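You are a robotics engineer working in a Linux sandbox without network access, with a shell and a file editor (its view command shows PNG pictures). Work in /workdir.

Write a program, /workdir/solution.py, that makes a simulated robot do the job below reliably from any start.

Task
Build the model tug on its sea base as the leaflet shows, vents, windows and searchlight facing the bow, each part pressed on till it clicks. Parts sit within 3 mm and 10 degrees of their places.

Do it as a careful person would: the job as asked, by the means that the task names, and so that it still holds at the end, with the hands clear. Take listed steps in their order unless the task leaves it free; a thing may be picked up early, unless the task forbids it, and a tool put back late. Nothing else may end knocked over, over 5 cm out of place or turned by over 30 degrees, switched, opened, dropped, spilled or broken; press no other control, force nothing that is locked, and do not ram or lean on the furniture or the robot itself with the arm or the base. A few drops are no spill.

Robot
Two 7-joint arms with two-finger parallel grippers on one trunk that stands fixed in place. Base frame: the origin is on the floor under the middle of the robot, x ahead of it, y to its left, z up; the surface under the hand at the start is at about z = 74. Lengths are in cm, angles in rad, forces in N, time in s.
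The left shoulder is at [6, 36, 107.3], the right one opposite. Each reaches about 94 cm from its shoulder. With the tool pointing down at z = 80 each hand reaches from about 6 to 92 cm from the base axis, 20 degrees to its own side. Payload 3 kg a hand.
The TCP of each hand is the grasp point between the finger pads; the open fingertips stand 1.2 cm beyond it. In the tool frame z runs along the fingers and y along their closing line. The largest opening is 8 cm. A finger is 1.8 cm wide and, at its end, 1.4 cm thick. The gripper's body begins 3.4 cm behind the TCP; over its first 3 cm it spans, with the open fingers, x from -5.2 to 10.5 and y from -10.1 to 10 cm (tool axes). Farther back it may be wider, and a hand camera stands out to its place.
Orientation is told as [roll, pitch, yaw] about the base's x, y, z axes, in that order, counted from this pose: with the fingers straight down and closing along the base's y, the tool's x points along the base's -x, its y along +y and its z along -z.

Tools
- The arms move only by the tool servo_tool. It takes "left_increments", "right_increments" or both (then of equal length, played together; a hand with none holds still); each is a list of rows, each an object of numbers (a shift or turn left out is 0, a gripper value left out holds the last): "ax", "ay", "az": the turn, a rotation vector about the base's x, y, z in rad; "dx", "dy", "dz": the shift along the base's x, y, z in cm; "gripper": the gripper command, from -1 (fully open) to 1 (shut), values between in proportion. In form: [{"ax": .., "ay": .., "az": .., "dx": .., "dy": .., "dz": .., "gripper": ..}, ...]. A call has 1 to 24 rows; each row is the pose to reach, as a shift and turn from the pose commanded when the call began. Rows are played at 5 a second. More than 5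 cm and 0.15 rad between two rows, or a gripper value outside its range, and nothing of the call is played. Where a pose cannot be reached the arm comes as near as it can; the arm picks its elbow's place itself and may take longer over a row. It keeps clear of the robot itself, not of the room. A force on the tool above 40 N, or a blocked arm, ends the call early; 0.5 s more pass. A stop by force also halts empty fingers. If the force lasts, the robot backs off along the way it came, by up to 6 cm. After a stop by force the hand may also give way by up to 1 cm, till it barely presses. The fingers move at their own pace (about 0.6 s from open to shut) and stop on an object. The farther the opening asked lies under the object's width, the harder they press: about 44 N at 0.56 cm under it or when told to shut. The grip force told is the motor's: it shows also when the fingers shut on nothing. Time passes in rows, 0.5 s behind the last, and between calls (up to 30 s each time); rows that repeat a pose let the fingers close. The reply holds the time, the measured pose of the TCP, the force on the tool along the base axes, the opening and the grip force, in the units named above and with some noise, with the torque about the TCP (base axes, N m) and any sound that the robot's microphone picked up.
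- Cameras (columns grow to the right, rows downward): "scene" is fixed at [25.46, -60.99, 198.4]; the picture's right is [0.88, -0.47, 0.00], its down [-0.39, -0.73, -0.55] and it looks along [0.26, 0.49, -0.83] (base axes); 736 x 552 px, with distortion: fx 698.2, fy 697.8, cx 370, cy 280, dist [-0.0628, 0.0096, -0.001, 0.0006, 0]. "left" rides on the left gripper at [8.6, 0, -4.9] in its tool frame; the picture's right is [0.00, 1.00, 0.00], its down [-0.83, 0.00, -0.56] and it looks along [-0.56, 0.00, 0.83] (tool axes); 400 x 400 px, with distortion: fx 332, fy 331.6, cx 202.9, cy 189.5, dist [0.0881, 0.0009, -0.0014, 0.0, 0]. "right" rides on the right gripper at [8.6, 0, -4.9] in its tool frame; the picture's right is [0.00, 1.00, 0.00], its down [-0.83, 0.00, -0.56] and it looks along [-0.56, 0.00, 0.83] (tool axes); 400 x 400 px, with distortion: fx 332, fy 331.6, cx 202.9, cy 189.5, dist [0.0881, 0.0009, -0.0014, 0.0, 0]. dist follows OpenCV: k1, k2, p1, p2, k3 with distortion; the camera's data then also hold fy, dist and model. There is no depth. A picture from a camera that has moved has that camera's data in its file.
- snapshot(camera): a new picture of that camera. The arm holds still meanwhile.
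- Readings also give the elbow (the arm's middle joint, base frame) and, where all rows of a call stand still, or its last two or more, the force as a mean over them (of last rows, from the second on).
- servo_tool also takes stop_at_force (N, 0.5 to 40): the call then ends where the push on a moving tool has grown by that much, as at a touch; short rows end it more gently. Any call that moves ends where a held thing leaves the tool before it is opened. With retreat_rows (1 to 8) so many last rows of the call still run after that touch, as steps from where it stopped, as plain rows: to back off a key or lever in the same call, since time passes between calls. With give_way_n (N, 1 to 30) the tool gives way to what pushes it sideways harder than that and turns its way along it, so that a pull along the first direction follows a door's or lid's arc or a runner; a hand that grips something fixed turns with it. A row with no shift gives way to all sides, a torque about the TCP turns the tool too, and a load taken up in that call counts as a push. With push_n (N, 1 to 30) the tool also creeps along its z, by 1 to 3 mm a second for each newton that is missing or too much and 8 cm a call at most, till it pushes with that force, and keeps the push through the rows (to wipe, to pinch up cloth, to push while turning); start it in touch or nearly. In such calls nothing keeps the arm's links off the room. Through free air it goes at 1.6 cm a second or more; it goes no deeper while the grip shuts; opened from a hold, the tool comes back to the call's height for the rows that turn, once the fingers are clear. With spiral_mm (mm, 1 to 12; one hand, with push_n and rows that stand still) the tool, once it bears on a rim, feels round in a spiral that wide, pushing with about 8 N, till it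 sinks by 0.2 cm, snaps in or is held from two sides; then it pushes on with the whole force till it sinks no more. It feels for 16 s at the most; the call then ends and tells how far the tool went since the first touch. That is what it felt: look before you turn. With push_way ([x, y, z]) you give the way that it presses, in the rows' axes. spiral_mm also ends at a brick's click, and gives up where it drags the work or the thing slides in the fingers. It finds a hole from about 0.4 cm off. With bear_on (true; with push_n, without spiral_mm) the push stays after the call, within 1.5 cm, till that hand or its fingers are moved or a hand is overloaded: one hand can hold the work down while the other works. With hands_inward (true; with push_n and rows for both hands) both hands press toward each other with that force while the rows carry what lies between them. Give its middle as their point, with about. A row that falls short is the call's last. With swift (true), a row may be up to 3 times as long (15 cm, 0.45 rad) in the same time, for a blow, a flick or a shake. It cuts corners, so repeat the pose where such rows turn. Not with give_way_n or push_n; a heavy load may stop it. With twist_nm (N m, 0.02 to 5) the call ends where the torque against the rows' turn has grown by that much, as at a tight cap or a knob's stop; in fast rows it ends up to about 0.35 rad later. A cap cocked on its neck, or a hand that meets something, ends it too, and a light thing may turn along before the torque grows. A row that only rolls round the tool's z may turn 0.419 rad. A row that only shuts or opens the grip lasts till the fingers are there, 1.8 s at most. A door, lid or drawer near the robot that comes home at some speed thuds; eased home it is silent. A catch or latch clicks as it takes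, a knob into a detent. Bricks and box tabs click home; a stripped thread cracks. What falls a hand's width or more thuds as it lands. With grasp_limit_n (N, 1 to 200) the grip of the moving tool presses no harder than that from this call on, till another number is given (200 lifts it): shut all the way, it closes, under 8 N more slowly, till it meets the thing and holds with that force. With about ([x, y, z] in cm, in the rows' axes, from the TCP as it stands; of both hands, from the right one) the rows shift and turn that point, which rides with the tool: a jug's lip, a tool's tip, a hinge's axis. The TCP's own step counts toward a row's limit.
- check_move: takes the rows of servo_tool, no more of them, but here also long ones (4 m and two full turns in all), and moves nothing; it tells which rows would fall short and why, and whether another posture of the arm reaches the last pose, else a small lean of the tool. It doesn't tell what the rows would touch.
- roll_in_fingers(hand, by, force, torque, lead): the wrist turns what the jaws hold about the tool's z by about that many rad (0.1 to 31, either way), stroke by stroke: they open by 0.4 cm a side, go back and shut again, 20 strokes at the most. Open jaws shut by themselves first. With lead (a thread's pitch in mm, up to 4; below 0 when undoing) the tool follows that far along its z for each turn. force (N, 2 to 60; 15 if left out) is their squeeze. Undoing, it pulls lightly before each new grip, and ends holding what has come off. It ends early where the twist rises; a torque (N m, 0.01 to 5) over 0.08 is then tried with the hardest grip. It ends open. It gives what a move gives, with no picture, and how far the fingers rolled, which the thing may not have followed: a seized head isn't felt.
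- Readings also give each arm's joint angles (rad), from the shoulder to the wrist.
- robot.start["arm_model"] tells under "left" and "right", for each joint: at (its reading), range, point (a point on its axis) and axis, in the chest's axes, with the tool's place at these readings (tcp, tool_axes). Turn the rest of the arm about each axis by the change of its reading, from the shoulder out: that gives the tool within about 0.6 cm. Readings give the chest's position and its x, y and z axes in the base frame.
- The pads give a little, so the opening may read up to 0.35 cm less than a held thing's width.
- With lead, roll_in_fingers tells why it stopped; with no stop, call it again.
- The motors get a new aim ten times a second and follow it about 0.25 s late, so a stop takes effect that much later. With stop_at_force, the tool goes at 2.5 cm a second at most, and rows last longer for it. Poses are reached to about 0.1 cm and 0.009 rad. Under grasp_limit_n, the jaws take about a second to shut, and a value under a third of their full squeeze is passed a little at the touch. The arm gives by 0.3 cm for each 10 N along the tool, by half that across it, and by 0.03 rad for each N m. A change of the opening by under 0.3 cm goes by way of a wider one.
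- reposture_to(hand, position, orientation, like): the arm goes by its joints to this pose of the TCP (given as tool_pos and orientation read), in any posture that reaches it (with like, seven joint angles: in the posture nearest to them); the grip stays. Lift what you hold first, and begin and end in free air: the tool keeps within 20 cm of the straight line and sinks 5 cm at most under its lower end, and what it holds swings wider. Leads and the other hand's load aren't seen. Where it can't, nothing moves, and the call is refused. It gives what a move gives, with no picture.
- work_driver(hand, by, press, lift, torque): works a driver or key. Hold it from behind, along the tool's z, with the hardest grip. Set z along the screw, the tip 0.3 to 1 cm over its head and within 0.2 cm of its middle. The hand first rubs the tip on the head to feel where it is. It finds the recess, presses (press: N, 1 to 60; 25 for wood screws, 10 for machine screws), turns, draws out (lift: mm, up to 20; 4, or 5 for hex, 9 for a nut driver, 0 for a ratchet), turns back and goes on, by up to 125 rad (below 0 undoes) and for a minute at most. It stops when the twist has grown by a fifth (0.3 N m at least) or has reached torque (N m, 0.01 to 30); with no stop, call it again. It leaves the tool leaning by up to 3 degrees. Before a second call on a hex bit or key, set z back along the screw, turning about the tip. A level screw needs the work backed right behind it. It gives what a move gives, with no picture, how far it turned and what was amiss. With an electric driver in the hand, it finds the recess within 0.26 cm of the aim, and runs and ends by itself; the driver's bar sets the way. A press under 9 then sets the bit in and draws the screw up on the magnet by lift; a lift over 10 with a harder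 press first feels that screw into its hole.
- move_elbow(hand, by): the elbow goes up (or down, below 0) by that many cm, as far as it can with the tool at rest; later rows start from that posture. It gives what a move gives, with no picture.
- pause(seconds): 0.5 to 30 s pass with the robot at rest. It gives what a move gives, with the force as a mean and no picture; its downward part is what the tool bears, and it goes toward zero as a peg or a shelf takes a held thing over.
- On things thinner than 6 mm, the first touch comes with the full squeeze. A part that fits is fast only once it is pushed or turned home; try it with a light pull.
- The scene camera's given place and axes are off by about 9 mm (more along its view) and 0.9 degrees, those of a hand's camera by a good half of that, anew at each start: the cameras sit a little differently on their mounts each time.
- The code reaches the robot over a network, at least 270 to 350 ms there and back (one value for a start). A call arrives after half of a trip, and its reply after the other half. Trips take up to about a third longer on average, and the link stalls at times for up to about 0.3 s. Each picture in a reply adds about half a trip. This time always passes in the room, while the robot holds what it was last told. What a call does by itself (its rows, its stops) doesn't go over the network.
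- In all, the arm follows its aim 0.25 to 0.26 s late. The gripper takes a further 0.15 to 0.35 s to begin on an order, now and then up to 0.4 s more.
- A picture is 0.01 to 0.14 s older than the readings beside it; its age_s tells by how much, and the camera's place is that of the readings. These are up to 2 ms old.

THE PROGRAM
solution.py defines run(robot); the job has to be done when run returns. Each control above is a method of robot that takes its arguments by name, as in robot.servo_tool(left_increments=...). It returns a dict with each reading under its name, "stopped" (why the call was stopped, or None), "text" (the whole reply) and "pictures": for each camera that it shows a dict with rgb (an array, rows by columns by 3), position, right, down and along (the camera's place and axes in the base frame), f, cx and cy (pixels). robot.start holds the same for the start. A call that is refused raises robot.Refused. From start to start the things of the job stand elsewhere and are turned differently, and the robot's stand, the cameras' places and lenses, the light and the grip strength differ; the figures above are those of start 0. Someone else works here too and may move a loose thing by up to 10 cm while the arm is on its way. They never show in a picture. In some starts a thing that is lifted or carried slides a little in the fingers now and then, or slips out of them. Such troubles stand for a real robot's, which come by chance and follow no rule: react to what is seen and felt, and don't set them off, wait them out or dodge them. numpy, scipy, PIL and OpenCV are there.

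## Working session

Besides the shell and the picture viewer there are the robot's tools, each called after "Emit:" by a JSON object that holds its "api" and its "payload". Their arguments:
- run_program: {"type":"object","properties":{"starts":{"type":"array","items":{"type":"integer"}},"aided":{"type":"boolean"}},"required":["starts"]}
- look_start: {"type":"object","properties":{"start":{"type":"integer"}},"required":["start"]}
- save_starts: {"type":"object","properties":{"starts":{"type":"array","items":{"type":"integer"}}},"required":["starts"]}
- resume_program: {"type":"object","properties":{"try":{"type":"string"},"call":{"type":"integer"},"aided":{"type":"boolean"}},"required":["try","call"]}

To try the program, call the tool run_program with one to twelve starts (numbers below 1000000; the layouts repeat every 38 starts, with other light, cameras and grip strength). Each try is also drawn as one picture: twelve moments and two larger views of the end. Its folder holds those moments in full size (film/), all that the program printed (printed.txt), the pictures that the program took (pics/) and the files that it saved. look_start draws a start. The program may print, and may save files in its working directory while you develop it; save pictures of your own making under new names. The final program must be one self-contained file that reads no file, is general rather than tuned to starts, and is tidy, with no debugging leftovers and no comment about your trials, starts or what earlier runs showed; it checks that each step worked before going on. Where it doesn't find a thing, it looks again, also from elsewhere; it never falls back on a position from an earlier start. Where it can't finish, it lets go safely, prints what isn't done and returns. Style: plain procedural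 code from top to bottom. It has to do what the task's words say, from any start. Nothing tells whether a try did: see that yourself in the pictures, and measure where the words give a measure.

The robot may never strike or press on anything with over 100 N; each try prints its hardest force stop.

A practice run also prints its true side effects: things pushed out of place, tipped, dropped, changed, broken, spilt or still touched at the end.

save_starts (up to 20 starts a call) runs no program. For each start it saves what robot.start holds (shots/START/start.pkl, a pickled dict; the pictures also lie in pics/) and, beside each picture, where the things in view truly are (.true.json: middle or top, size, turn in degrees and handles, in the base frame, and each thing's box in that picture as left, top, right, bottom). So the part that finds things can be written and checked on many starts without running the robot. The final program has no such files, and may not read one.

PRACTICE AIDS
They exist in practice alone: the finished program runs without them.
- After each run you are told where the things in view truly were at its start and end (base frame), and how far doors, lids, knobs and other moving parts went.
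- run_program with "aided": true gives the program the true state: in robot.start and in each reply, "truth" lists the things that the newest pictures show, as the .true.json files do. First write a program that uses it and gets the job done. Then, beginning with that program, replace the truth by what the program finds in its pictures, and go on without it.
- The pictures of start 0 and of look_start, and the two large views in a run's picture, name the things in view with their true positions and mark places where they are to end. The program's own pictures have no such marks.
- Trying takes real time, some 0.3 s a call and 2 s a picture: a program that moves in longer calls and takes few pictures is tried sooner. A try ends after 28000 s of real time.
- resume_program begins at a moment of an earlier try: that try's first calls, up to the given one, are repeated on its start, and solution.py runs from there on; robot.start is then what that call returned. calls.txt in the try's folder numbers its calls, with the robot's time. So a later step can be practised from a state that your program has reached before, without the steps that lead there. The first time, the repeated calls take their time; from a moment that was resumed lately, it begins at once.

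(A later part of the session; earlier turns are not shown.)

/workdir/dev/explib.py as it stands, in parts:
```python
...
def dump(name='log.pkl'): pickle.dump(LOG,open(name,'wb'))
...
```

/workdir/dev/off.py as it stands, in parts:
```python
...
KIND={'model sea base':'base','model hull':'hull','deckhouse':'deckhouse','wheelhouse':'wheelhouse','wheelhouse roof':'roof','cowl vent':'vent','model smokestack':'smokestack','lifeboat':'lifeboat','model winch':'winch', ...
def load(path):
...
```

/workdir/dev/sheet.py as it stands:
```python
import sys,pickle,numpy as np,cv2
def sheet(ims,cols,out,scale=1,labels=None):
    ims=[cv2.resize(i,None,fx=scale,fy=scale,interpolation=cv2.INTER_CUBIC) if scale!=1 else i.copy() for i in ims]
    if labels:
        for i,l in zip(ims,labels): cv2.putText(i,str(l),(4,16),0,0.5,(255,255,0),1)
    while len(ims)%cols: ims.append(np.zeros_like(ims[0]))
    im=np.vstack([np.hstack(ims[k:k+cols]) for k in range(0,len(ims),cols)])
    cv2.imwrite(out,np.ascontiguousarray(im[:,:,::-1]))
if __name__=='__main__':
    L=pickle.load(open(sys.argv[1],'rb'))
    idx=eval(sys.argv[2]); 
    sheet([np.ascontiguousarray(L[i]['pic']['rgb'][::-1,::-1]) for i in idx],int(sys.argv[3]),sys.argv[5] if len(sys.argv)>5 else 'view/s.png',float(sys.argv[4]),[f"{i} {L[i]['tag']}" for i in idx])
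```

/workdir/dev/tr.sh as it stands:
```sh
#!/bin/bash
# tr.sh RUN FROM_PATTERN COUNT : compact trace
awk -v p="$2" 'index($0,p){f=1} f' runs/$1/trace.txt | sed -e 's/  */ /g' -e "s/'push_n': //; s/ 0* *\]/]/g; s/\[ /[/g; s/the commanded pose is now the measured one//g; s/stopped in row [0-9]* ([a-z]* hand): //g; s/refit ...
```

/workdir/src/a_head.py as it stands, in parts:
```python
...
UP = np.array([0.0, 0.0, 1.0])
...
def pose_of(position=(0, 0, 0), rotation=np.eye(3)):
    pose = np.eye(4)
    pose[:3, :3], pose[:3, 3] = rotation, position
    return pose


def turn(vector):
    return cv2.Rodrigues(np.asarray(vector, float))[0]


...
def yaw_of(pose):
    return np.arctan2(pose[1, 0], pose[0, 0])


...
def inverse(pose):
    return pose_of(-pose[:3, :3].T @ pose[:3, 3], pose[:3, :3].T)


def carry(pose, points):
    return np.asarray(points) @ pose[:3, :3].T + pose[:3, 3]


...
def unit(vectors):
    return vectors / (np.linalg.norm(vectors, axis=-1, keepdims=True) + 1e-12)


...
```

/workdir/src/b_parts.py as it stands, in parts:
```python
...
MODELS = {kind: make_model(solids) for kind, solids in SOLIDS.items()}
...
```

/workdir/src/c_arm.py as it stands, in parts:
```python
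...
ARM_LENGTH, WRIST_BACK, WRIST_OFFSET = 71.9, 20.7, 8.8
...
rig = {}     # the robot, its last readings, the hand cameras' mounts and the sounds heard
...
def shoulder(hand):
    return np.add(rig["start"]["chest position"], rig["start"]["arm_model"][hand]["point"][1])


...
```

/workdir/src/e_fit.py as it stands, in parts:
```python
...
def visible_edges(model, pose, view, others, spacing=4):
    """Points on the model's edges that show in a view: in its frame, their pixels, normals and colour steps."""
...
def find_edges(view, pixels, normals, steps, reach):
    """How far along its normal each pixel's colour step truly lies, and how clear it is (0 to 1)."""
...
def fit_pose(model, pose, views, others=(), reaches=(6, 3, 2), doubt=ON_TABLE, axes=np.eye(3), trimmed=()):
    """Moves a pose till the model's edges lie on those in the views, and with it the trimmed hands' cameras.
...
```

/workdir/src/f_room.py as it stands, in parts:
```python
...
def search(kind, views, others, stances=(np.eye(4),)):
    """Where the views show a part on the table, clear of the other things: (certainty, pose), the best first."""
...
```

```bash
cd /workdir && grep -h "left the tool\|thud" runs/019_start*/trace.txt | grep servo | sed -e 's/  */ /g' | cut -c1-90;  dev/tr.sh 019_start2 "176   443" 9 110; echo ...; awk '$1>=325 && $1<=369' runs/019_start2/trace.txt | sed -e 's/  */ /g' | cut -c1-130 | grep -v "move ->\|FAILED" | head -24; echo ...;  awk '$1>=852' runs/019_start2/trace.txt | grep -v "touch\|servo.*push_n\|move ->\|FAILED" | sed -e 's/  */ /g' | cut -c1-130 | head -24
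```

```text
 71 205 > servo l {} [76.27, 4.21, 84.97] F [-0.4, 0.1, -0.5] w 0.01 stopped in row 6 (lef
 88 248 > servo l {} [77.0, 7.14, 79.6] F [0.0, -0.2, -0.4] w 0.0 stopped in row 6 (left h
336 811 > servo r {} [56.04, 8.05, 92.6] F [-0.2, -0.9, -0.6] w 0.03 stopped in row 10 (ri
1049 2411 > servo l {} [52.36, 7.42, 94.03] F [0.7, -1.1, 0.0] w 0.02 stopped in row 11 (l
170 426 > servo l {} [66.51, 17.61, 89.16] F [-0.5, -0.2, -0.1] w 0.0 stopped in row 7 (le
176 443 touch vent 0.1 open 1
176 443 fit_part True
180 451 > servo r {6.0} [64.5, 0.2, 86.69] F [-0.2, -0.8, 5.1] w 0.01
181 453 touch vent 0.09 open 1
185 463 > servo r {9.0} [63.45, 3.14, 82.84] F [-0.5, -0.2, 8.9] w 2.18
186 465 touch deckhouse 0.04 open 1
191 476 > servo r {15.0} [63.46, 10.02, 80.61] F [-0.3, -0.6, 15.7] w 0.0 ['heard: snap']
192 478 touch hull 0.01 open 0
192 478 fit_part =========== vent
...
330 797 recheck -> True #68 share 0.4 cert 0.44 [48.39 23.53 74. ] y33.8 t0.0 | err [0.1 0.04 0.06] y-0.2 tilt 0
333 803 refit_held -> True #69 share 0.73 w3.34 [-0.12 -0. 2.02] | err [0.09 0.1 0.01] y-1.5 tilt 0
334 806 press_on to [63.45 -7.03 83.62] y91 l[-0. 0.]
336 811 > servo r {} [56.04, 8.05, 92.6] F [-0.2, -0.9, -0.6] w 0.03 stopped in row 10 (right hand): the held thing left the tool;
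336 811 press_on -> False
336 811 seek wheelhouse
345 831 search -> wheelhouse 0.68[52. 16.] 0.11[ 46. -35.] 0.06[50. 15.] 0.03[ 48. -39.]
345 831 seek -> [52.09 15.57 74. ] y0.8 t0.0
345 831 grasp [52.09 15.57 74. ] y0.8 t0.0 right cost 1.0 w3.35 [52.09 15.57 76. ] y181 l[-0. -0.]
350 848 recheck -> True #73 share 0.52 cert 0.56 [52.15 15.56 74. ] y0.6 t0.0 | err [0.06 0.06 0.06] y-0.4 tilt 0
353 855 refit_held -> True #74 share 0.7 w3.33 [-0.01 -0. 1.93] | err [ 0. 0.08 -0.01] y-2.0 tilt 0
354 858 press_on to [63.43 -6.94 83.53] y92 l[ 0. -0.]
358 866 refit_held -> True #75 share 0.73 w3.33 [0.04 0. 1.9 ] | err [ 0.11 -0.03 0.02] y-1.4 tilt 0
358 866 refit_boat -> True #[75] share 0.68 [62.19 -1.94 74. ] y-89.7 t0.0 | err [-0.04 0.07 0.05] y0.3 tilt 0
361 874 > servo r {'push_n': 4} [63.39, -6.94, 83.57] F [-0.8, 0.4, 0.5] w 3.33 ['heard: snap']
361 874 press_on -> True
368 890 > servo r {'push_n': 4.0} [63.38, -6.93, 85.97] F [-1.1, -0.3, 4.2] w 0.0 []
369 892 touch -> wheelhouse 0.05 open 0
369 892 fit_part -> True
369 892 fit_part =========== roof
369 892 grasp [47.11 -6.95 74. ] y-137.0 t0.0 right cost 0.3 w3.92 [47.11 -6.95 75.35] y43 l[ 0. -0.]
...
852 1954 fit_part =========== buoy
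852 1954 grasp [81.45 27.87 74. ] y-159.0 t0.0 left cost 0.4 w2.30 [81.45 27.87 75.35] y-54 l[-0. -0.]
856 1961 recheck -> True #110 share 0.98 cert 0.4 [81.52 27.85 74. ] y-159.0 t0.0 | err [ 0.02 0.05 -0.01] y21.0 tilt 0
859 1967 refit_held -> False #111 share 0.36 w2.19 [-0.07 0. 1.35] | err [-0.09 0.08 -0.02] y19.9 tilt 0
865 1984 socket_yaw -> #112 -21.2
867 1994 plan_rest -> [48.4 21.2 74. ] y90.0 t0.0
870 2007 refit_held -> True #113 share 0.68 w2.16 [-0.1 0.09 1.38] | err [-0.04 0.02 0.01] y-2.4 tilt 0
871 2009 > servo l {'stop_at_force': 3} [48.35, 21.32, 75.43] F [-1.0, 0.1, 0.4] w 2.16 stopped in row 4 (left hand): the force on
873 2013 put_down -> True
873 2013 grasp [48.4 21.2 74. ] y90.0 t0.0 left cost 2.1 w2.30 [48.4 21.2 75.59] y-135 l[ 30. -30.]
876 2022 recheck -> True #114 share 0.99 cert 0.39 [47.97 21.61 74. ] y90.0 t0.0 | err [-0.03 0.01 -0.01] y-3.0 tilt 0
879 2028 refit_held -> False #115 share 0.27 w2.17 [-1.05 0. 1.22] | err [-0.07 0.02 -0.03] y-2.9 tilt 0
880 2031 press_on to [ 57.95 -11.2 78.01] y-135 l[ 30. -30.]
884 2040 refit_held -> True #116 share 0.72 w2.17 [-1.03 0.09 1.23] | err [-0.01 0.02 -0.05] y-5.6 tilt 1
884 2040 refit_boat -> False #[116] share 0.44 [62.22 -1.94 74. ] y-89.6 t0.0 | err [-0.02 0.07 0.05] y0.4 tilt 0
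901 2074 press_on -> False
901 2074 press_on to [ 57.86 -11.17 78. ] y-135 l[ 30. -30.]
905 2081 refit_held -> True #118 share 0.74 w2.17 [-1.04 0.1 1.23] | err [-0.04 -0.06 -0.03] y-5.7 tilt 0
905 2081 refit_boat -> False #[118] share 0.42 [62.22 -1.94 74. ] y-89.6 t0.0 | err [-0.02 0.07 0.05] y0.4 tilt 0
922 2115 press_on -> False
922 2115 plan_rest -> [48.4 21.2 74. ] y60.0 t0.0
926 2127 refit_held -> True #120 share 0.81 w2.17 [-1.02 0.1 1.25] | err [-0.08 -0.04 -0.02] y-5.9 tilt 0
927 2130 > servo l {'stop_at_force': 3} [48.36, 21.23, 75.58] F [0.2, -0.8, 0.1] w 2.17 stopped in row 4 (left hand): the force on
929 2134 put_down -> True
```

```bash
cd /workdir && cat > dev/t14.py <<'EOF'
import re,glob,collections,numpy as np
np.set_printoptions(precision=2,suppress=True,linewidth=170)
import sys
run=sys.argv[1]
for f in sorted(glob.glob(f'/workdir/runs/{run}_start*/trace.txt')):
    kind=None; tl=[]
    for l in open(f):
        if '=====' in l: kind=l.split()[-1]
        if 'calibrate_closely' in l: print(f.split('/')[-2],re.sub(r' +',' ',l.split('->')[1]).split('tilt')[0].split('|')[0][:6], re.sub(r' +',' ',l.split('|')[1]).split('tilt')[0],end=' tilts ')
        m=re.search(r'refit_held.*tilt (\d+)',l)
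        if m and int(m.group(1))>2: tl.append(f"{kind[:4]}{m.group(1)}@{l.split()[0]}")
    print(*tl[:10])
EOF
python3 dev/t14.py 019; grep -h "search" runs/019_start*/trace.txt | awk '$1<60' | sed -e 's/  */ /g' -e 's/\[[^]]*\]//g' | awk '{a[$5]=a[$5] " " $6 "/" $7} END {for (k in a) print k, a[k]}' | sed 's/0\././g'
```

```text
019_start0  0.82   err [-0.04 -0.03 0.05] y-0.1  tilts vent3@125
019_start1  0.79   err [-0.06 -0.02 0.05] y-0.1  tilts 
019_start13  0.85   err [0. 0.08 0.05] y0.4  tilts 
019_start16  0.82   err [-0.04 -0.05 0.05] y-0.2  tilts 
019_start2  0.75   err [-0.07 0.1 0.05] y0.1  tilts 
019_start3  0.85   err [-0.07 0. 0.05] y0.5  tilts 
019_start4  0.85   err [-0.09 0.03 0.05] y0.3  tilts 
019_start5  0.79   err [0.04 0. 0.05] y0.3  tilts hull3@74
019_start6  0.86   err [0.04 0.11 0.05] y-0.3  tilts 
019_start7  0.89   err [0.05 0.02 0.05] y-0.4  tilts 
lifeboat  .42/ .14/.14 .52/.10 .53/ .39/ .32/ .51/ .48/ .50/ .48/
winch  .49/.14 .46/.15 .53/.19 .51/.14 .50/.13 .57/.08 .55/.15 .51/.14 .52/.14 .56/.18
buoy  .40/.09 .41/.05 .39/.14 .43/.06 .42/.05 .42/.05 .40/.06 .41/.09 .41/.08 .35/.06
deckhouse  .84/.41 .88/.42 .81/.42 .82/.82 .84/.39 .85/.41 .87/.41 .79/.38 .87/.42 .87/.39
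hull  .47/.47 .50/.38 .56/.45 .50/.41 .51/.39 .59/.36 .57/.47 .56/.51 .59/.59 .57/.44
mast  .54/.05 .53/.10 .66/.07 .58/.05 .50/.05 .60/.06 .52/.16 .55/.05 .59/.06 .61/.05
wheelhouse  .61/.11 .62/.09 .71/.12 .68/.13 .62/.11 .61/.11 .58/.06 .65/.10 .65/.13 .61/.08
roof  .74/.35 .75/.24 .81/.26 .81/.27 .68/.24 .73/.23 .84/.21 .77/.34 .73/.32 .77/.21
smokestack  .38/ .41/ .53/.14 .48/ .48/ .48/ .51/.11 .51/ .55/ .49/
vent  .83/.70 .70/.28 .65/.64 .64/.27 .88/.72 .72/.14 .77/.70 .70/.19 .74/.73 .73/.15 .70/.67 .67/.16 .81/.77 .77/.25 .78/.77 .77/.15 .84/.84 .84/.22 .72/.13 .13/.10
```

```bash
cd /workdir && cat > dev/mk.py <<'EOF'
# collects pick sequences (close view, in-hand view, hover view) from logs into dev/picks.pkl
exec(open('/workdir/dev/off.py').read())
out=[]
for path in sorted(glob.glob(f'runs/{sys.argv[1]}_start*/log.pkl')):
    D=pickle.load(open(path,'rb')); L=D['log']; count={}
    for n,v in enumerate(L):
        if v['tag']!='pick_up' or L[n-1]['tag']!='grasp': continue
        p=[p for p in v['state']['loose'] if p['held'] is not None][0]; k=p['kind']
        count[k]=count.get(k,0)+1
        if count[k]>3: continue
        hov=L[n+1] if n+1<len(L) and L[n+1]['tag'] in('line_up','put_down') else None
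        q=min((q for q in L[n-1]['state']['loose'] if q['kind']==k and q['pose'] is not None),key=lambda q:np.linalg.norm(q['pose'][:2,3]-v['tool'][:2,3]))
        out.append(dict(s=path.split('/')[1],n=n,kind=k,held=p['held'],before=q['pose'],close=L[n-1],hand=v,hover=hov,trim=D['trim'],mount=D['mount']))
pickle.dump(out,open('dev/picks.pkl','wb')); print(len(out))
EOF
python3 dev/mk.py 019; cat > dev/t15.py <<'EOF'
exec(open('/workdir/dev/off.py').read())
P=pickle.load(open('dev/picks.pkl','rb')); E={}
def err(v,k,pose):
    m=carry(pose,MODELS[k]['middle']); t=min((t for t in v['truth'] if KIND.get(t['name'])==k),key=lambda t:np.linalg.norm(m-t['centre']))
    return (m-t['centre'])@turn(UP*yaw_of(v['tool']))
for e in P:
    rig.update(trim=e['trim'],mount=e['mount']); k=e['kind']; m=MODELS[k]; v=e['hand']
    a=err(v,k,v['tool']@e['held'])
    f,s=fit_pose(m,v['tool']@e['held'],[v],(),(12,6,3,2),(0.15,0.002,0.02,0.003,0.003,0.04),v['tool'][:3,:3])
    b=err(v,k,f)
    f2,s2=fit_pose(m,v['tool']@e['held'],[v],(),(8,4,2),(0.15,0.15,1e-4,1e-4,1e-4,0.04),turn(UP*yaw_of(v['tool'])))
    c=err(v,k,f2)
    f3,s3=fit_pose(m,e['before'],[e['close']],(),(8,4,2)); d=err(e['close'],k,f3)
    E.setdefault(k,[]).append(np.r_[d[:2],s3,a[:2],b,s,c[:2],s2])
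print('kind n | close x y share | analytic x y | refit x y z share | zfixed x y share')
for k,r in E.items():
    r=np.array(r); f=lambda i:f"{r[:,i].mean():+.2f}±{r[:,i].std():.2f}"; g=lambda i:f"{r[:,i].mean():.2f}"
    print(k[:6].ljust(6),len(r),'|',f(0),f(1),g(2),'|',f(3),f(4),'|',f(5),f(6),f(7),g(8),'|',f(9),f(10),g(11))
EOF
OPENBLAS_NUM_THREADS=1 python3 dev/t15.py
```

```text
91
kind n | close x y share | analytic x y | refit x y z share | zfixed x y share
hull   11 | -0.01±0.06 -0.06±0.06 0.55 | -0.01±0.09 +0.02±0.15 | +0.01±0.09 +0.02±0.15 -0.04±0.02 0.43 | -0.03±0.06 +0.02±0.15 0.42
deckho 9 | +0.01±0.06 -0.01±0.03 0.95 | -0.01±0.07 +0.03±0.03 | -0.01±0.05 +0.03±0.03 -0.07±0.02 0.57 | +0.00±0.06 +0.00±0.05 0.65
vent   20 | -0.05±0.06 -0.02±0.07 0.93 | -0.05±0.12 +0.03±0.06 | -0.11±0.08 +0.03±0.06 -0.01±0.05 0.56 | -0.11±0.07 -0.02±0.06 0.58
lifebo 8 | -0.08±0.07 -0.00±0.03 0.95 | -0.07±0.13 +0.06±0.05 | -0.10±0.06 +0.06±0.05 -0.02±0.01 0.70 | -0.10±0.06 +0.01±0.05 0.89
smokes 6 | -0.06±0.09 -0.04±0.08 0.90 | -0.07±0.13 +0.03±0.03 | -0.07±0.08 +0.03±0.03 +0.02±0.02 0.63 | -0.09±0.07 -0.01±0.07 0.92
wheelh 10 | +0.03±0.06 -0.06±0.07 0.95 | -0.01±0.13 +0.03±0.04 | -0.02±0.08 +0.03±0.04 -0.03±0.02 0.69 | -0.02±0.07 -0.03±0.04 0.84
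roof   17 | -0.05±0.06 -0.02±0.05 0.85 | -0.06±0.09 -0.01±0.05 | -0.06±0.06 -0.01±0.05 -0.08±0.02 0.60 | -0.06±0.06 -0.02±0.05 0.67
mast   2 | -0.10±0.01 -0.01±0.03 0.90 | -0.04±0.06 +0.07±0.04 | -0.10±0.05 +0.07±0.04 -0.05±0.02 0.47 | -0.10±0.05 +0.00±0.03 0.90
winch  2 | -0.03±0.06 -0.09±0.01 0.82 | -0.00±0.04 +0.00±0.00 | -0.07±0.00 +0.00±0.00 -0.07±0.01 0.56 | -0.05±0.01 -0.06±0.02 0.66
buoy   6 | -0.02±0.03 -0.10±0.14 0.85 | -0.04±0.07 +0.04±0.04 | -0.02±0.05 +0.04±0.04 -0.01±0.01 0.47 | -0.02±0.04 -0.05±0.04 0.82
```

```bash
cd /workdir && cat > dev/t16.py <<'EOF'
exec(open('/workdir/dev/off.py').read())
P=pickle.load(open('dev/picks.pkl','rb')); E={}
def truth(v,k):
    t=min((t for t in v['truth'] if KIND.get(t['name'])==k),key=lambda t:np.linalg.norm(v['tool'][:3,3]-t['centre']))
    return carry(inverse(v['tool']),np.array(t['centre'])),t['tilt']
def slide(model,held,a,b):
    """differential edge tracking between two in-hand views"""
    local,px,nm,st=visible_edges(model,a['tool']@held,a,(),2)
    off,clear=find_edges(a,px,nm,st,3); keep=clear>0.5
    local,px,nm,st,off=local[keep],px[keep],nm[keep],st[keep],off[keep]
    o2,c2=find_edges(b,px+off[:,None]*nm,nm,st,3)
    return np.mean((np.abs(o2)<0.8)&(c2>0)),len(local)
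for e in P:
    if e['hover'] is None: continue
    rig.update(trim=e['trim'],mount=e['mount']); k=e['kind']; m=MODELS[k]; v=e['hand']; h=e['hover']
    f,s=fit_pose(m,v['tool']@e['held'],[v],(),(8,4,2)); held=inverse(v['tool'])@f
    (c0,t0),(c1,t1)=truth(v,k),truth(h,k)
    same,n=slide(m,held,v,h)
    E.setdefault(k,[]).append(f"{same:.2f}"[1:]+(f"(!{e['s'][9:]} {(c1-c0).round(1)} {t1})" if np.linalg.norm(c1-c0)>0.17 or t1>2 else ''))
for k,r in E.items(): print(k,*r)
EOF
OPENBLAS_NUM_THREADS=1 python3 dev/t16.py
```

```text
hull .58 .48 .67 .84 .78 .87 .12(!5 [ 0.1 -0.1  0.1] 3) .31(!6 [ 0.  -0.1  0.2] 2) .66
deckhouse .78 .92 .66 .97 .87 .70 .83 .70
vent .59 .36 .57(!1 [-0.1 -0.2  0. ] 1) .72 .00(!1 [-0.1  0.1 -0. ] 1) .23(!13 [0.1 0.1 0.1] 1) .27 .00 .34 .00 .82 .12 .06 .84(!5 [ 0.2  0.  -0.1] 1) .37 .97(!6 [0.  0.2 0. ] 1) .79 .00 .97(!7 [0.2 0.  0. ] 1)
lifeboat .84 .63(!1 [-0.1 -0.2  0.1] 0) .73 .91 .69 .64(!4 [ 0.1 -0.1  0.1] 1) .78
wheelhouse .72 .93 .09 .86 .93 .70 .87 .78 .93
roof .74 .72 .88 .80 .73 .72(!1 [-0.2 -0.   0. ] 0) .49 .46 .52 .86 .80 .82(!2 [0.1 0.2 0.1] 0) .77 .87 .82 .20(!6 [ 0.  -0.1  0.5] 1) .14(!6 [-0.1 -0.   0.7] 1)
mast .49 .85
winch .79 .51
buoy .66 .90 .79 .80
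```

```bash
cd /workdir && cat > dev/t17.py <<'EOF'
exec(open('/workdir/dev/off.py').read())
for path in sorted(glob.glob(f'runs/{sys.argv[1]}_start*/log.pkl')):
    L=pickle.load(open(path,'rb'))['log']; ref=None; out=[]; carries=0
    for n,v in enumerate(L):
        ps=[p for p in v['state']['loose'] if p['held'] is not None]
        if not ps or v['tag'] not in('pick_up','line_up','put_down'): continue
        k=ps[0]['kind']; ts=[t for t in v['truth'] if KIND.get(t['name'])==k]
        if not ts: continue
        t=min(ts,key=lambda t:np.linalg.norm(v['tool'][:3,3]-t['centre'])); c=carry(inverse(v['tool']),np.array(t['centre']))
        if np.linalg.norm(c)>9: continue
        if v['tag']=='pick_up': ref=c; carries+=1; continue
        if np.linalg.norm(c-ref)>0.27 or t['tilt']>2:
            out.append(f"{k[:4]}#{n} {((c-ref)@(turn(-UP*yaw_of(v['tool']))@v['tool'][:3,:3]).T).round(1)} t{t['tilt']} lean{np.degrees(np.arccos(-v['tool'][2,2])):.0f}".replace('  ',' ')); ref=c
    print(path[5:-8],carries,*out,sep='; ')
EOF
python3 dev/t17.py 019; dev/tr.sh 019_start6 "== buoy" 60 120 | grep -v "touch\|boat True" | head -24
```

```text
019_start0; 19
019_start1; 22
019_start13; 20
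019_start16; 2
019_start2; 25; roof#93 [ 0. -0.1 -0.4] t1 lean0; roof#95 [-0.  0.1 -0.3] t2 lean1; roof#98 [ 0.1 -0.1 -0.6] t1 lean0
019_start3; 0
019_start4; 31
019_start5; 5; hull#27 [ 0.1 0.1 -0.1] t3 lean8
019_start6; 26; roof#56 [ 0.1 0.1 -0.4] t1 lean11; roof#61 [-0.1 0. -0.7] t1 lean0; buoy#101 [-0.  0.1 -0.3] t1 lean22; buoy#107 [ 0.  0. -0.3] t0 lean22; buoy#116 [-0.1 0. -0.3] t0 lean22; buoy#135 [-0.1 0. -0.3] t0 lean22
019_start7; 5
597 1395 fit_part =========== buoy
597 1395 grasp [82.13 29.14 74.] y2.8 t0.0 left cost 0.6 w2.30 [82.13 29.14 75.35] y-12 l[-0. 0.]
602 1410 recheck True #69 share 1.0 cert 0.4 [82.13 29.15 74.] y2.8 t0.0 | err [0.03 0.05 -0.02] y-5.2 tilt 0
605 1416 held True #70 share 0.45 w2.18 [0.04 0. 1.4] | err [0.04 0.02 -0.02] y-5.2 tilt 0
611 1433 socket_yaw #71 4.1
613 1443 plan_rest [62.8 16.4 74.] y-90.0 t0.0
616 1454 held True #72 share 0.74 w2.17 [0.03 0.07 1.4] | err [0.04 -0. 0.03] y7.6 tilt 0
617 1457 > servo l {'stop_at_force': 3} [62.73, 16.23, 75.41] F [0.3, -0.1, 0.5] w 2.17 the force on the tool changed by
617 1457 move short left [62.72 16.39 75.1] y-109 l[0. -0.] at [62.73 16.23 75.41] y-109 l[0. 0.] q [-0.3 0.84 0.63 1.93
619 1461 put_down True
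619 1461 grasp [62.8 16.4 74.] y-90.0 t0.0 left cost 2.6 w2.30 [62.8 16.4 75.55] y-120 l[-19. 11.]
622 1469 recheck True #73 share 1.0 cert 0.53 [62.73 16.19 74.] y-90.0 t0.0 | err [0.03 -0.01 -0.01] y8.0 tilt 0
625 1475 held True #74 share 0.6 w2.18 [0.62 -0. 1.49] | err [-0.06 -0.02 0.] y8.4 tilt 0
626 1478 press_on to [44.15 12.55 78.01] y-64 l[-20. -10.]
630 1487 held True #75 share 0.82 w2.18 [0.64 0.06 1.46] | err [-0.01 0.03 0.03] y7.8 tilt 0
633 1494 > servo l {4} [44.16, 12.56, 78.45] F [2.0, 1.1, 3.3] w 2.18
635 1498 > servo l {4} [44.12, 12.57, 78.46] F [3.3, -1.8, 4.0] w 2.18
637 1502 > servo l {4} [44.12, 12.31, 78.7] F [-0.3, 0.0, 3.7] w 2.18
639 1506 > servo l {4} [43.92, 12.52, 78.68] F [-1.4, -0.1, 3.0] w 2.18
641 1510 > servo l {4} [44.2, 12.55, 78.47] F [-0.6, 0.9, 2.3] w 2.18
643 1514 > servo l {4} [44.07, 12.82, 78.68] F [-0.5, -0.1, 3.0] w 2.18
645 1518 > servo l {4} [44.25, 12.25, 78.7] F [-0.1, -0.7, 3.2] w 2.18
646 1519 press_on False
646 1519 press_on to [44.12 12.51 78.] y-64 l[-20. -10.]
```

```bash
cd /workdir && for s in 0 6 13; do grep -B1 "stopped in" runs/019_start$s/trace.txt | grep -v "as was asked\|it sank\|^--" | grep -B1 "stopped in" | sed -e 's/  */ /g' | cut -c1-170 | head -4; done; echo; dev/tr.sh 019_start4 "== wheelhouse" 60 115 | grep -v "boat True\|move short\|held True\|servo.*stop_at" | head -24; grep -h "line_up" runs/019_start*/trace.txt | awk '{printf "%s%s ", substr($5,1,1), $7}' | cut -c1-400
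```

```text
358 846 recheck -> True #60 share 0.58 cert 0.66 [60.27 25.95 74. ] y0.3 t0.0 | err [-0.03 -0.05 0.02] y0.3 tilt 0
359 850 > servo l {'stop_at_force': 8} [60.15, 25.95, 75.25] F [0.6, -0.8, 0.3] w 5.52 stopped in row 5 (left hand): the force on the tool passed its limit at 40 N (the r
--
474 1078 recheck -> True #71 share 0.37 cert 0.73 [60.33 25.95 74. ] y-0.3 t0.0 | err [ 0.03 -0.05 0.02] y-0.3 tilt 0
832 1919 refit_held -> True #92 share 0.77 w2.18 [0.63 0.08 1.27] | err [ 0.03 -0.07 -0.03] y21.6 tilt 1
833 1922 > servo l {'stop_at_force': 3} [62.63, 16.31, 75.47] F [0.1, -0.4, 0.1] w 2.18 stopped in row 4 (left hand): the force on the tool passed its limit at 40 N (the 
1001 2132 refit_held -> True #118 share 0.53 w3.96 [0.15 0.05 1.15] | err [-0.06 0.02 0.04] y-0.4 tilt 0
1002 2135 > servo l {'stop_at_force': 3} [55.42, 26.0, 75.25] F [-0.2, 0.1, -0.2] w 3.96 stopped in row 4 (left hand): the force on the tool passed its limit at 40 N (the

258 621 fit_part =========== wheelhouse
258 621 grasp [45.94 23.01 74.] y-142.5 t0.0 right cost 1.2 w3.35 [45.94 23.01 76.] y37 l[0. 0.]
261 628 recheck True #48 share 0.54 cert 0.6 [45.9 23.08 74.] y-142.7 t0.0 | err [-0.01 0.08 0.06] y-0.7 tilt 0
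265 637 press_on to [57.29 -5.13 83.65] y125 l[0. -0.]
272 653 > servo r {4} [57.34, -5.16, 84.15] F [2.6, -1.2, 2.4] w 3.35
274 657 > servo r {4} [57.42, -5.17, 84.03] F [1.1, 1.1, 3.9] w 3.35
276 661 > servo r {4} [57.22, -5.0, 84.28] F [0.3, 0.5, 3.2] w 3.35
278 665 > servo r {4} [57.44, -5.13, 84.05] F [0.5, -2.3, 3.2] w 3.35
280 669 > servo r {4} [57.11, -5.16, 84.29] F [-1.4, -1.0, 4.4] w 3.35
282 673 > servo r {4} [57.43, -5.44, 84.29] F [-0.3, -0.4, 3.4] w 3.35
284 677 > servo r {4} [57.05, -4.83, 84.27] F [-1.0, -0.6, 4.1] w 3.35
285 679 press_on False
285 679 press_on to [57.29 -5.11 83.68] y125 l[-0. -1.]
292 692 > servo r {4} [57.43, -5.11, 84.08] F [1.4, -0.3, 3.1] w 3.35
294 696 > servo r {4} [57.33, -5.28, 84.29] F [-1.1, -1.1, 4.5] w 3.35
296 700 > servo r {4} [57.19, -4.99, 84.27] F [-1.6, -0.6, 3.2] w 3.35
298 704 > servo r {4} [57.45, -5.11, 84.07] F [0.1, -1.3, 4.5] w 3.35
300 708 > servo r {4} [57.06, -5.09, 84.28] F [-1.1, -0.5, 4.6] w 3.35
302 712 > servo r {4} [57.48, -5.52, 84.3] F [0.8, 0.8, 3.3] w 3.35
304 716 > servo r {4} [57.05, -4.86, 84.28] F [-0.9, -0.6, 4.5] w 3.35
305 718 press_on False
305 718 plan_rest [70. 9.2 74.] y-90.0 t0.0
312 732 put_down True
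312 732 grasp [70. 9.2 74.] y-90.0 t0.0 right cost 1.0 w3.35 [70. 9.2 76.] y90 l[11. -0.]
T0.74 T0.69 T0.82 T0.7 T0.83 T0.74 T0.91 T0.8 T0.74 T0.78 T0.81 T0.79 T0.69 T0.75 T0.79 T0.84 T0.77 
```

```bash
cd /workdir && grep -m1 "passed its limit" runs/019_start13/trace.txt | cut -c100-330;  awk '$1>=258 && $1<=894' runs/019_start4/trace.txt | grep "held\|boat\|snap\|press_on to\|socket" | sed -e 's/  */ /g' -e 's/refit_//; s/share//; s/-> True//' | cut -c1-110 | awk 'NR<=9 || /snap/ {print prev2; print prev; print} {prev2=prev; prev=$0}' | awk '!s[$0]++' | head -24; python3 - <<'EOF'
import pickle
L=pickle.load(open('/workdir/runs/019_start4/log.pkl','rb'))['log']
for n in (50,51):
    print(L[n]['tag'],[(t['name'][-8:],t['centre'],t['yaw'],t['tilt']) for t in L[n]['truth'] if any(k in t['name'] for k in ('wheelhouse','deckh','hull','base'))])
import cv2,numpy as np
cv2.imwrite('/workdir/view/a.png',np.hstack([L[n]['rgb'][::-1,::-1,::-1] for n in (48,49,50)]))
EOF
```

```text
ped in row 4 (left hand): the force on the tool passed its limit at 40 N (the readings are from after the stop); the commanded pose is now the measured one ['stopped in row 4 (left hand): the force on the tool passed its limit at 4

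264 634 held  #49  0.56 w3.35 [-0.01 -0. 2.05] | err [ 0.03 -0.03 -0.02] y-4.6 tilt 0
265 637 press_on to [57.29 -5.13 83.65] y125 l[ 0. -0.]
269 646 held  #50  0.57 w3.35 [-0.02 0.01 2.08] | err [-0.02 0.11 0.01] y-4.6 tilt 0
269 646 boat  #[50]  0.73 [53.75 -1.39 74. ] y-59.9 t0.0 | err [-0.19 0.1 0.05] y0.1 tilt 0
285 679 press_on to [57.29 -5.11 83.68] y125 l[-0. -1.]
289 685 held  #51  0.54 w3.35 [-0.05 0.01 2.08] | err [-0.1 0.16 -0.02] y-4.1 tilt 1
289 685 boat  #[51]  0.73 [53.74 -1.39 74. ] y-59.9 t0.0 | err [-0.2 0.1 0.05] y0.1 tilt 0
309 726 held  #52  0.56 w3.35 [-0.07 0.01 2.08] | err [-0.02 0.17 0.04] y-3.9 tilt 1
318 743 held  #54  0.64 w3.36 [0.5 0.02 1.93] | err [ 0.04 0.17 -0.03] y-4.1 tilt 0
829 1789 held  #101  0.57 w3.37 [0.41 0.03 1.92] | err [-0.07 0.1 0.07] y-3.7 tilt 1
829 1789 boat  #[101]  0.72 [53.73 -1.37 74. ] y-59.9 t0.0 | err [-0.21 0.12 0.05] y0.1 tilt 0
851 1837 > servo r {'push_n': 4.0} [57.31, -5.14, 85.97] F [-1.6, -1.3, 4.4] w 0.04 ['heard: snap']
869 1875 touch -> lifeboat 0.05 open 1
893 1929 > servo l {'push_n': 15.0} [48.84, 9.55, 80.62] F [0.1, 0.7, 16.0] w 0.0 ['heard: snap']
line_up [('sea base', [53.9, -1.5, 75.6], -60.0, 0), ('del hull', [54.9, -0.9, 78.4], -60.0, 0), ('eckhouse', [54.9, -0.9, 81.0], -60.0, 0), ('eelhouse', [57.3, -5.1, 85.2], -55.0, 0), ('use roof', [54.3, 31.3, 75.1], 58.0, 0), ('ed valve', [64.1, -39.1, 77.5], -110.0, 0), ('er valve', [70.1, -39.1, 79.6], -125.0, 0)]
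line_up [('sea base', [53.9, -1.5, 75.6], -60.0, 0), ('del hull', [54.9, -0.9, 78.4], -60.0, 0), ('eckhouse', [54.9, -0.9, 81.0], -60.0, 0), ('eelhouse', [57.3, -5.1, 85.3], -56.0, 1), ('use roof', [54.3, 31.3, 75.1], 58.0, 0), ('ed valve', [64.1, -39.1, 77.5], -110.0, 0), ('er valve', [70.1, -39.1, 79.6], -125.0, 0)]
```

View /workdir/view/a.png

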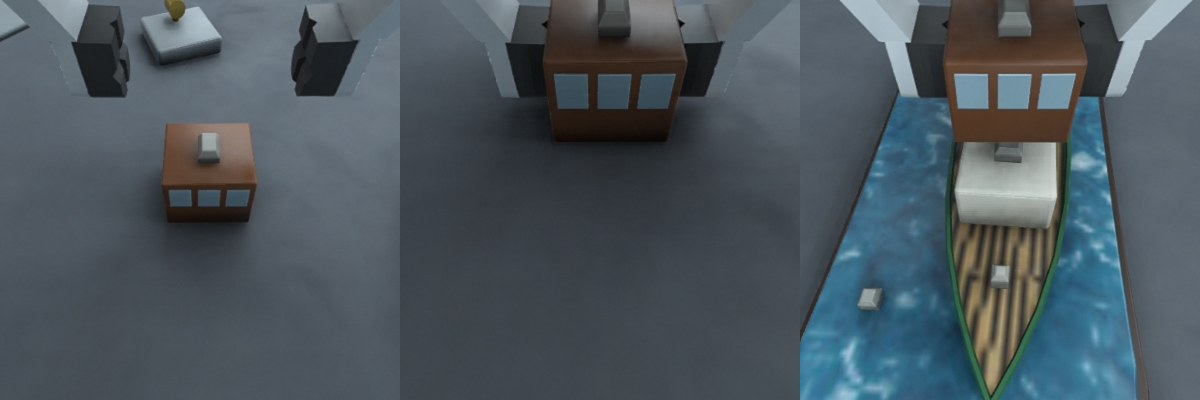

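```bash
cd /workdir && cat > dev/t18.py <<'EOF'
exec(open('/workdir/dev/off.py').read())
def fk(hand,q):
    A=rig['start']['arm_model'][hand]; T=np.eye(4); pts=[]
    for i in range(7):
        p,a=np.array(A['point'][i]),np.array(A['axis'][i]); pts.append(carry(T,p)+rig['start']['chest position'])
        R=turn(a*(q[i]-A['at'][i])); T=T@pose_of(p-R@p,R)
    return np.array(pts),carry(T,A['tcp'])+rig['start']['chest position']
rows=[]
for path in sorted(glob.glob('runs/019_start[0167]/log.pkl'))+['runs/019_start2/log.pkl','runs/010_start11/log.pkl']:
    L,_=load(path)
    if '019_start7' in path: print(fk('right',[0.05,1.2,0.73,1.35,-1.82,0.4,-1.89]))
    for v in L:
        t=v['tool']; lean=np.degrees(np.arccos(-t[2,2]))
        if lean>18 and t[2,3]<90:
            P,tcp=fk(v['hand'],v['q']); w=t[:3,3]-WRIST_BACK*t[:3,2]
            way=unit(shoulder(v['hand'])-w); b=w+WRIST_OFFSET*unit(way-(way@t[:3,2])*t[:3,2])
            rows.append(f"{lean:.0f} {t[:3,3].round(0)} bend err {(P[5]-b).round(0)} z {P[5,2]:.0f} elbow {P[3].round(0)}".replace('. ',' ').replace('.]',']'))
print(len(rows)); print('\n'.join(sorted(set(rows))[::4]))
EOF
python3 dev/t18.py
```

```text
(array([[  5.98 , -35.99 , 107.29 ],
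       [  5.98 , -35.99 , 107.29 ],
       [ 35.395, -34.522, 118.745],
       [ 37.342, -28.91 , 113.017],
       [ 61.102,  -3.918,  94.218],
       [ 61.102,  -3.918,  94.218],
       [ 64.974,   7.923,  88.151]]), array([70.852, 11.261, 80.781]))
120
18 [59  8 81] bend err [4 3 2] z 102 elbow [ 30  31 129]
19 [ 50 -14  81] bend err [ 7 -5  1] z 99 elbow [ 27 -38 132]
19 [81 14 81] bend err [ 2  3 -0] z 98 elbow [ 38  39 115]
22 [ 70 -15  78] bend err [ 1 -3 -1] z 99 elbow [ 38 -40 111]
22 [ 76 -19  80] bend err [-0  1  0] z 102 elbow [ 38 -29 109]
22 [ 87 -25  83] bend err [0 3 0] z 100 elbow [ 35 -25 116]
22 [44 12 80] bend err [ 1  2 -1] z 96 elbow [ 26  35 133]
22 [44 12 80] bend err [ 4  4 -1] z 96 elbow [ 26  34 133]
22 [44 13 80] bend err [ 1  1 -0] z 96 elbow [ 26  35 133]
22 [44 13 80] bend err [ 5  5 -1] z 96 elbow [ 26  34 133]
22 [51 -9 85] bend err [ 3 -3 -2] z 103 elbow [ 29 -50 125]
22 [62 16 75] bend err [ 1  4 -2] z 94 elbow [ 34  50 116]
22 [63 16 75] bend err [ 1  3 -1] z 94 elbow [ 35  49 117]
22 [63 16 76] bend err [ 2  4 -2] z 94 elbow [ 34  51 113]
22 [63 16 77] bend err [ 1  3 -1] z 96 elbow [ 34  50 117]
22 [64 18 81] bend err [ 1  2 -1] z 101 elbow [ 33  48 122]
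22 [64 18 81] bend err [ 1  3 -1] z 101 elbow [ 33  49 121]
22 [64 19 81] bend err [ 2  4 -2] z 100 elbow [ 33  53 115]
23 [44 13 80] bend err [ 4  4 -1] z 96 elbow [ 26  34 133]
38 [39  8 81] bend err [ -4 -12  -1] z 94 elbow [-14  11 113]
42 [ 58 -11  80] bend err [3 1 2] z 99 elbow [ 27  14 120]
42 [ 77 -12  81] bend err [ 6 -3  5] z 98 elbow [ 36 -37 119]
42 [43 20 81] bend err [ 9 -4  7] z 102 elbow [ 18  28 137]
42 [48 21 78] bend err [1 1 0] z 99 elbow [ 29  26 128]
42 [52 25 81] bend err [ 1 -3  1] z 102 elbow [ 29  36 131]
42 [65  5 87] bend err [ 6 -1  5] z 104 elbow [ 28 -23 127]
```

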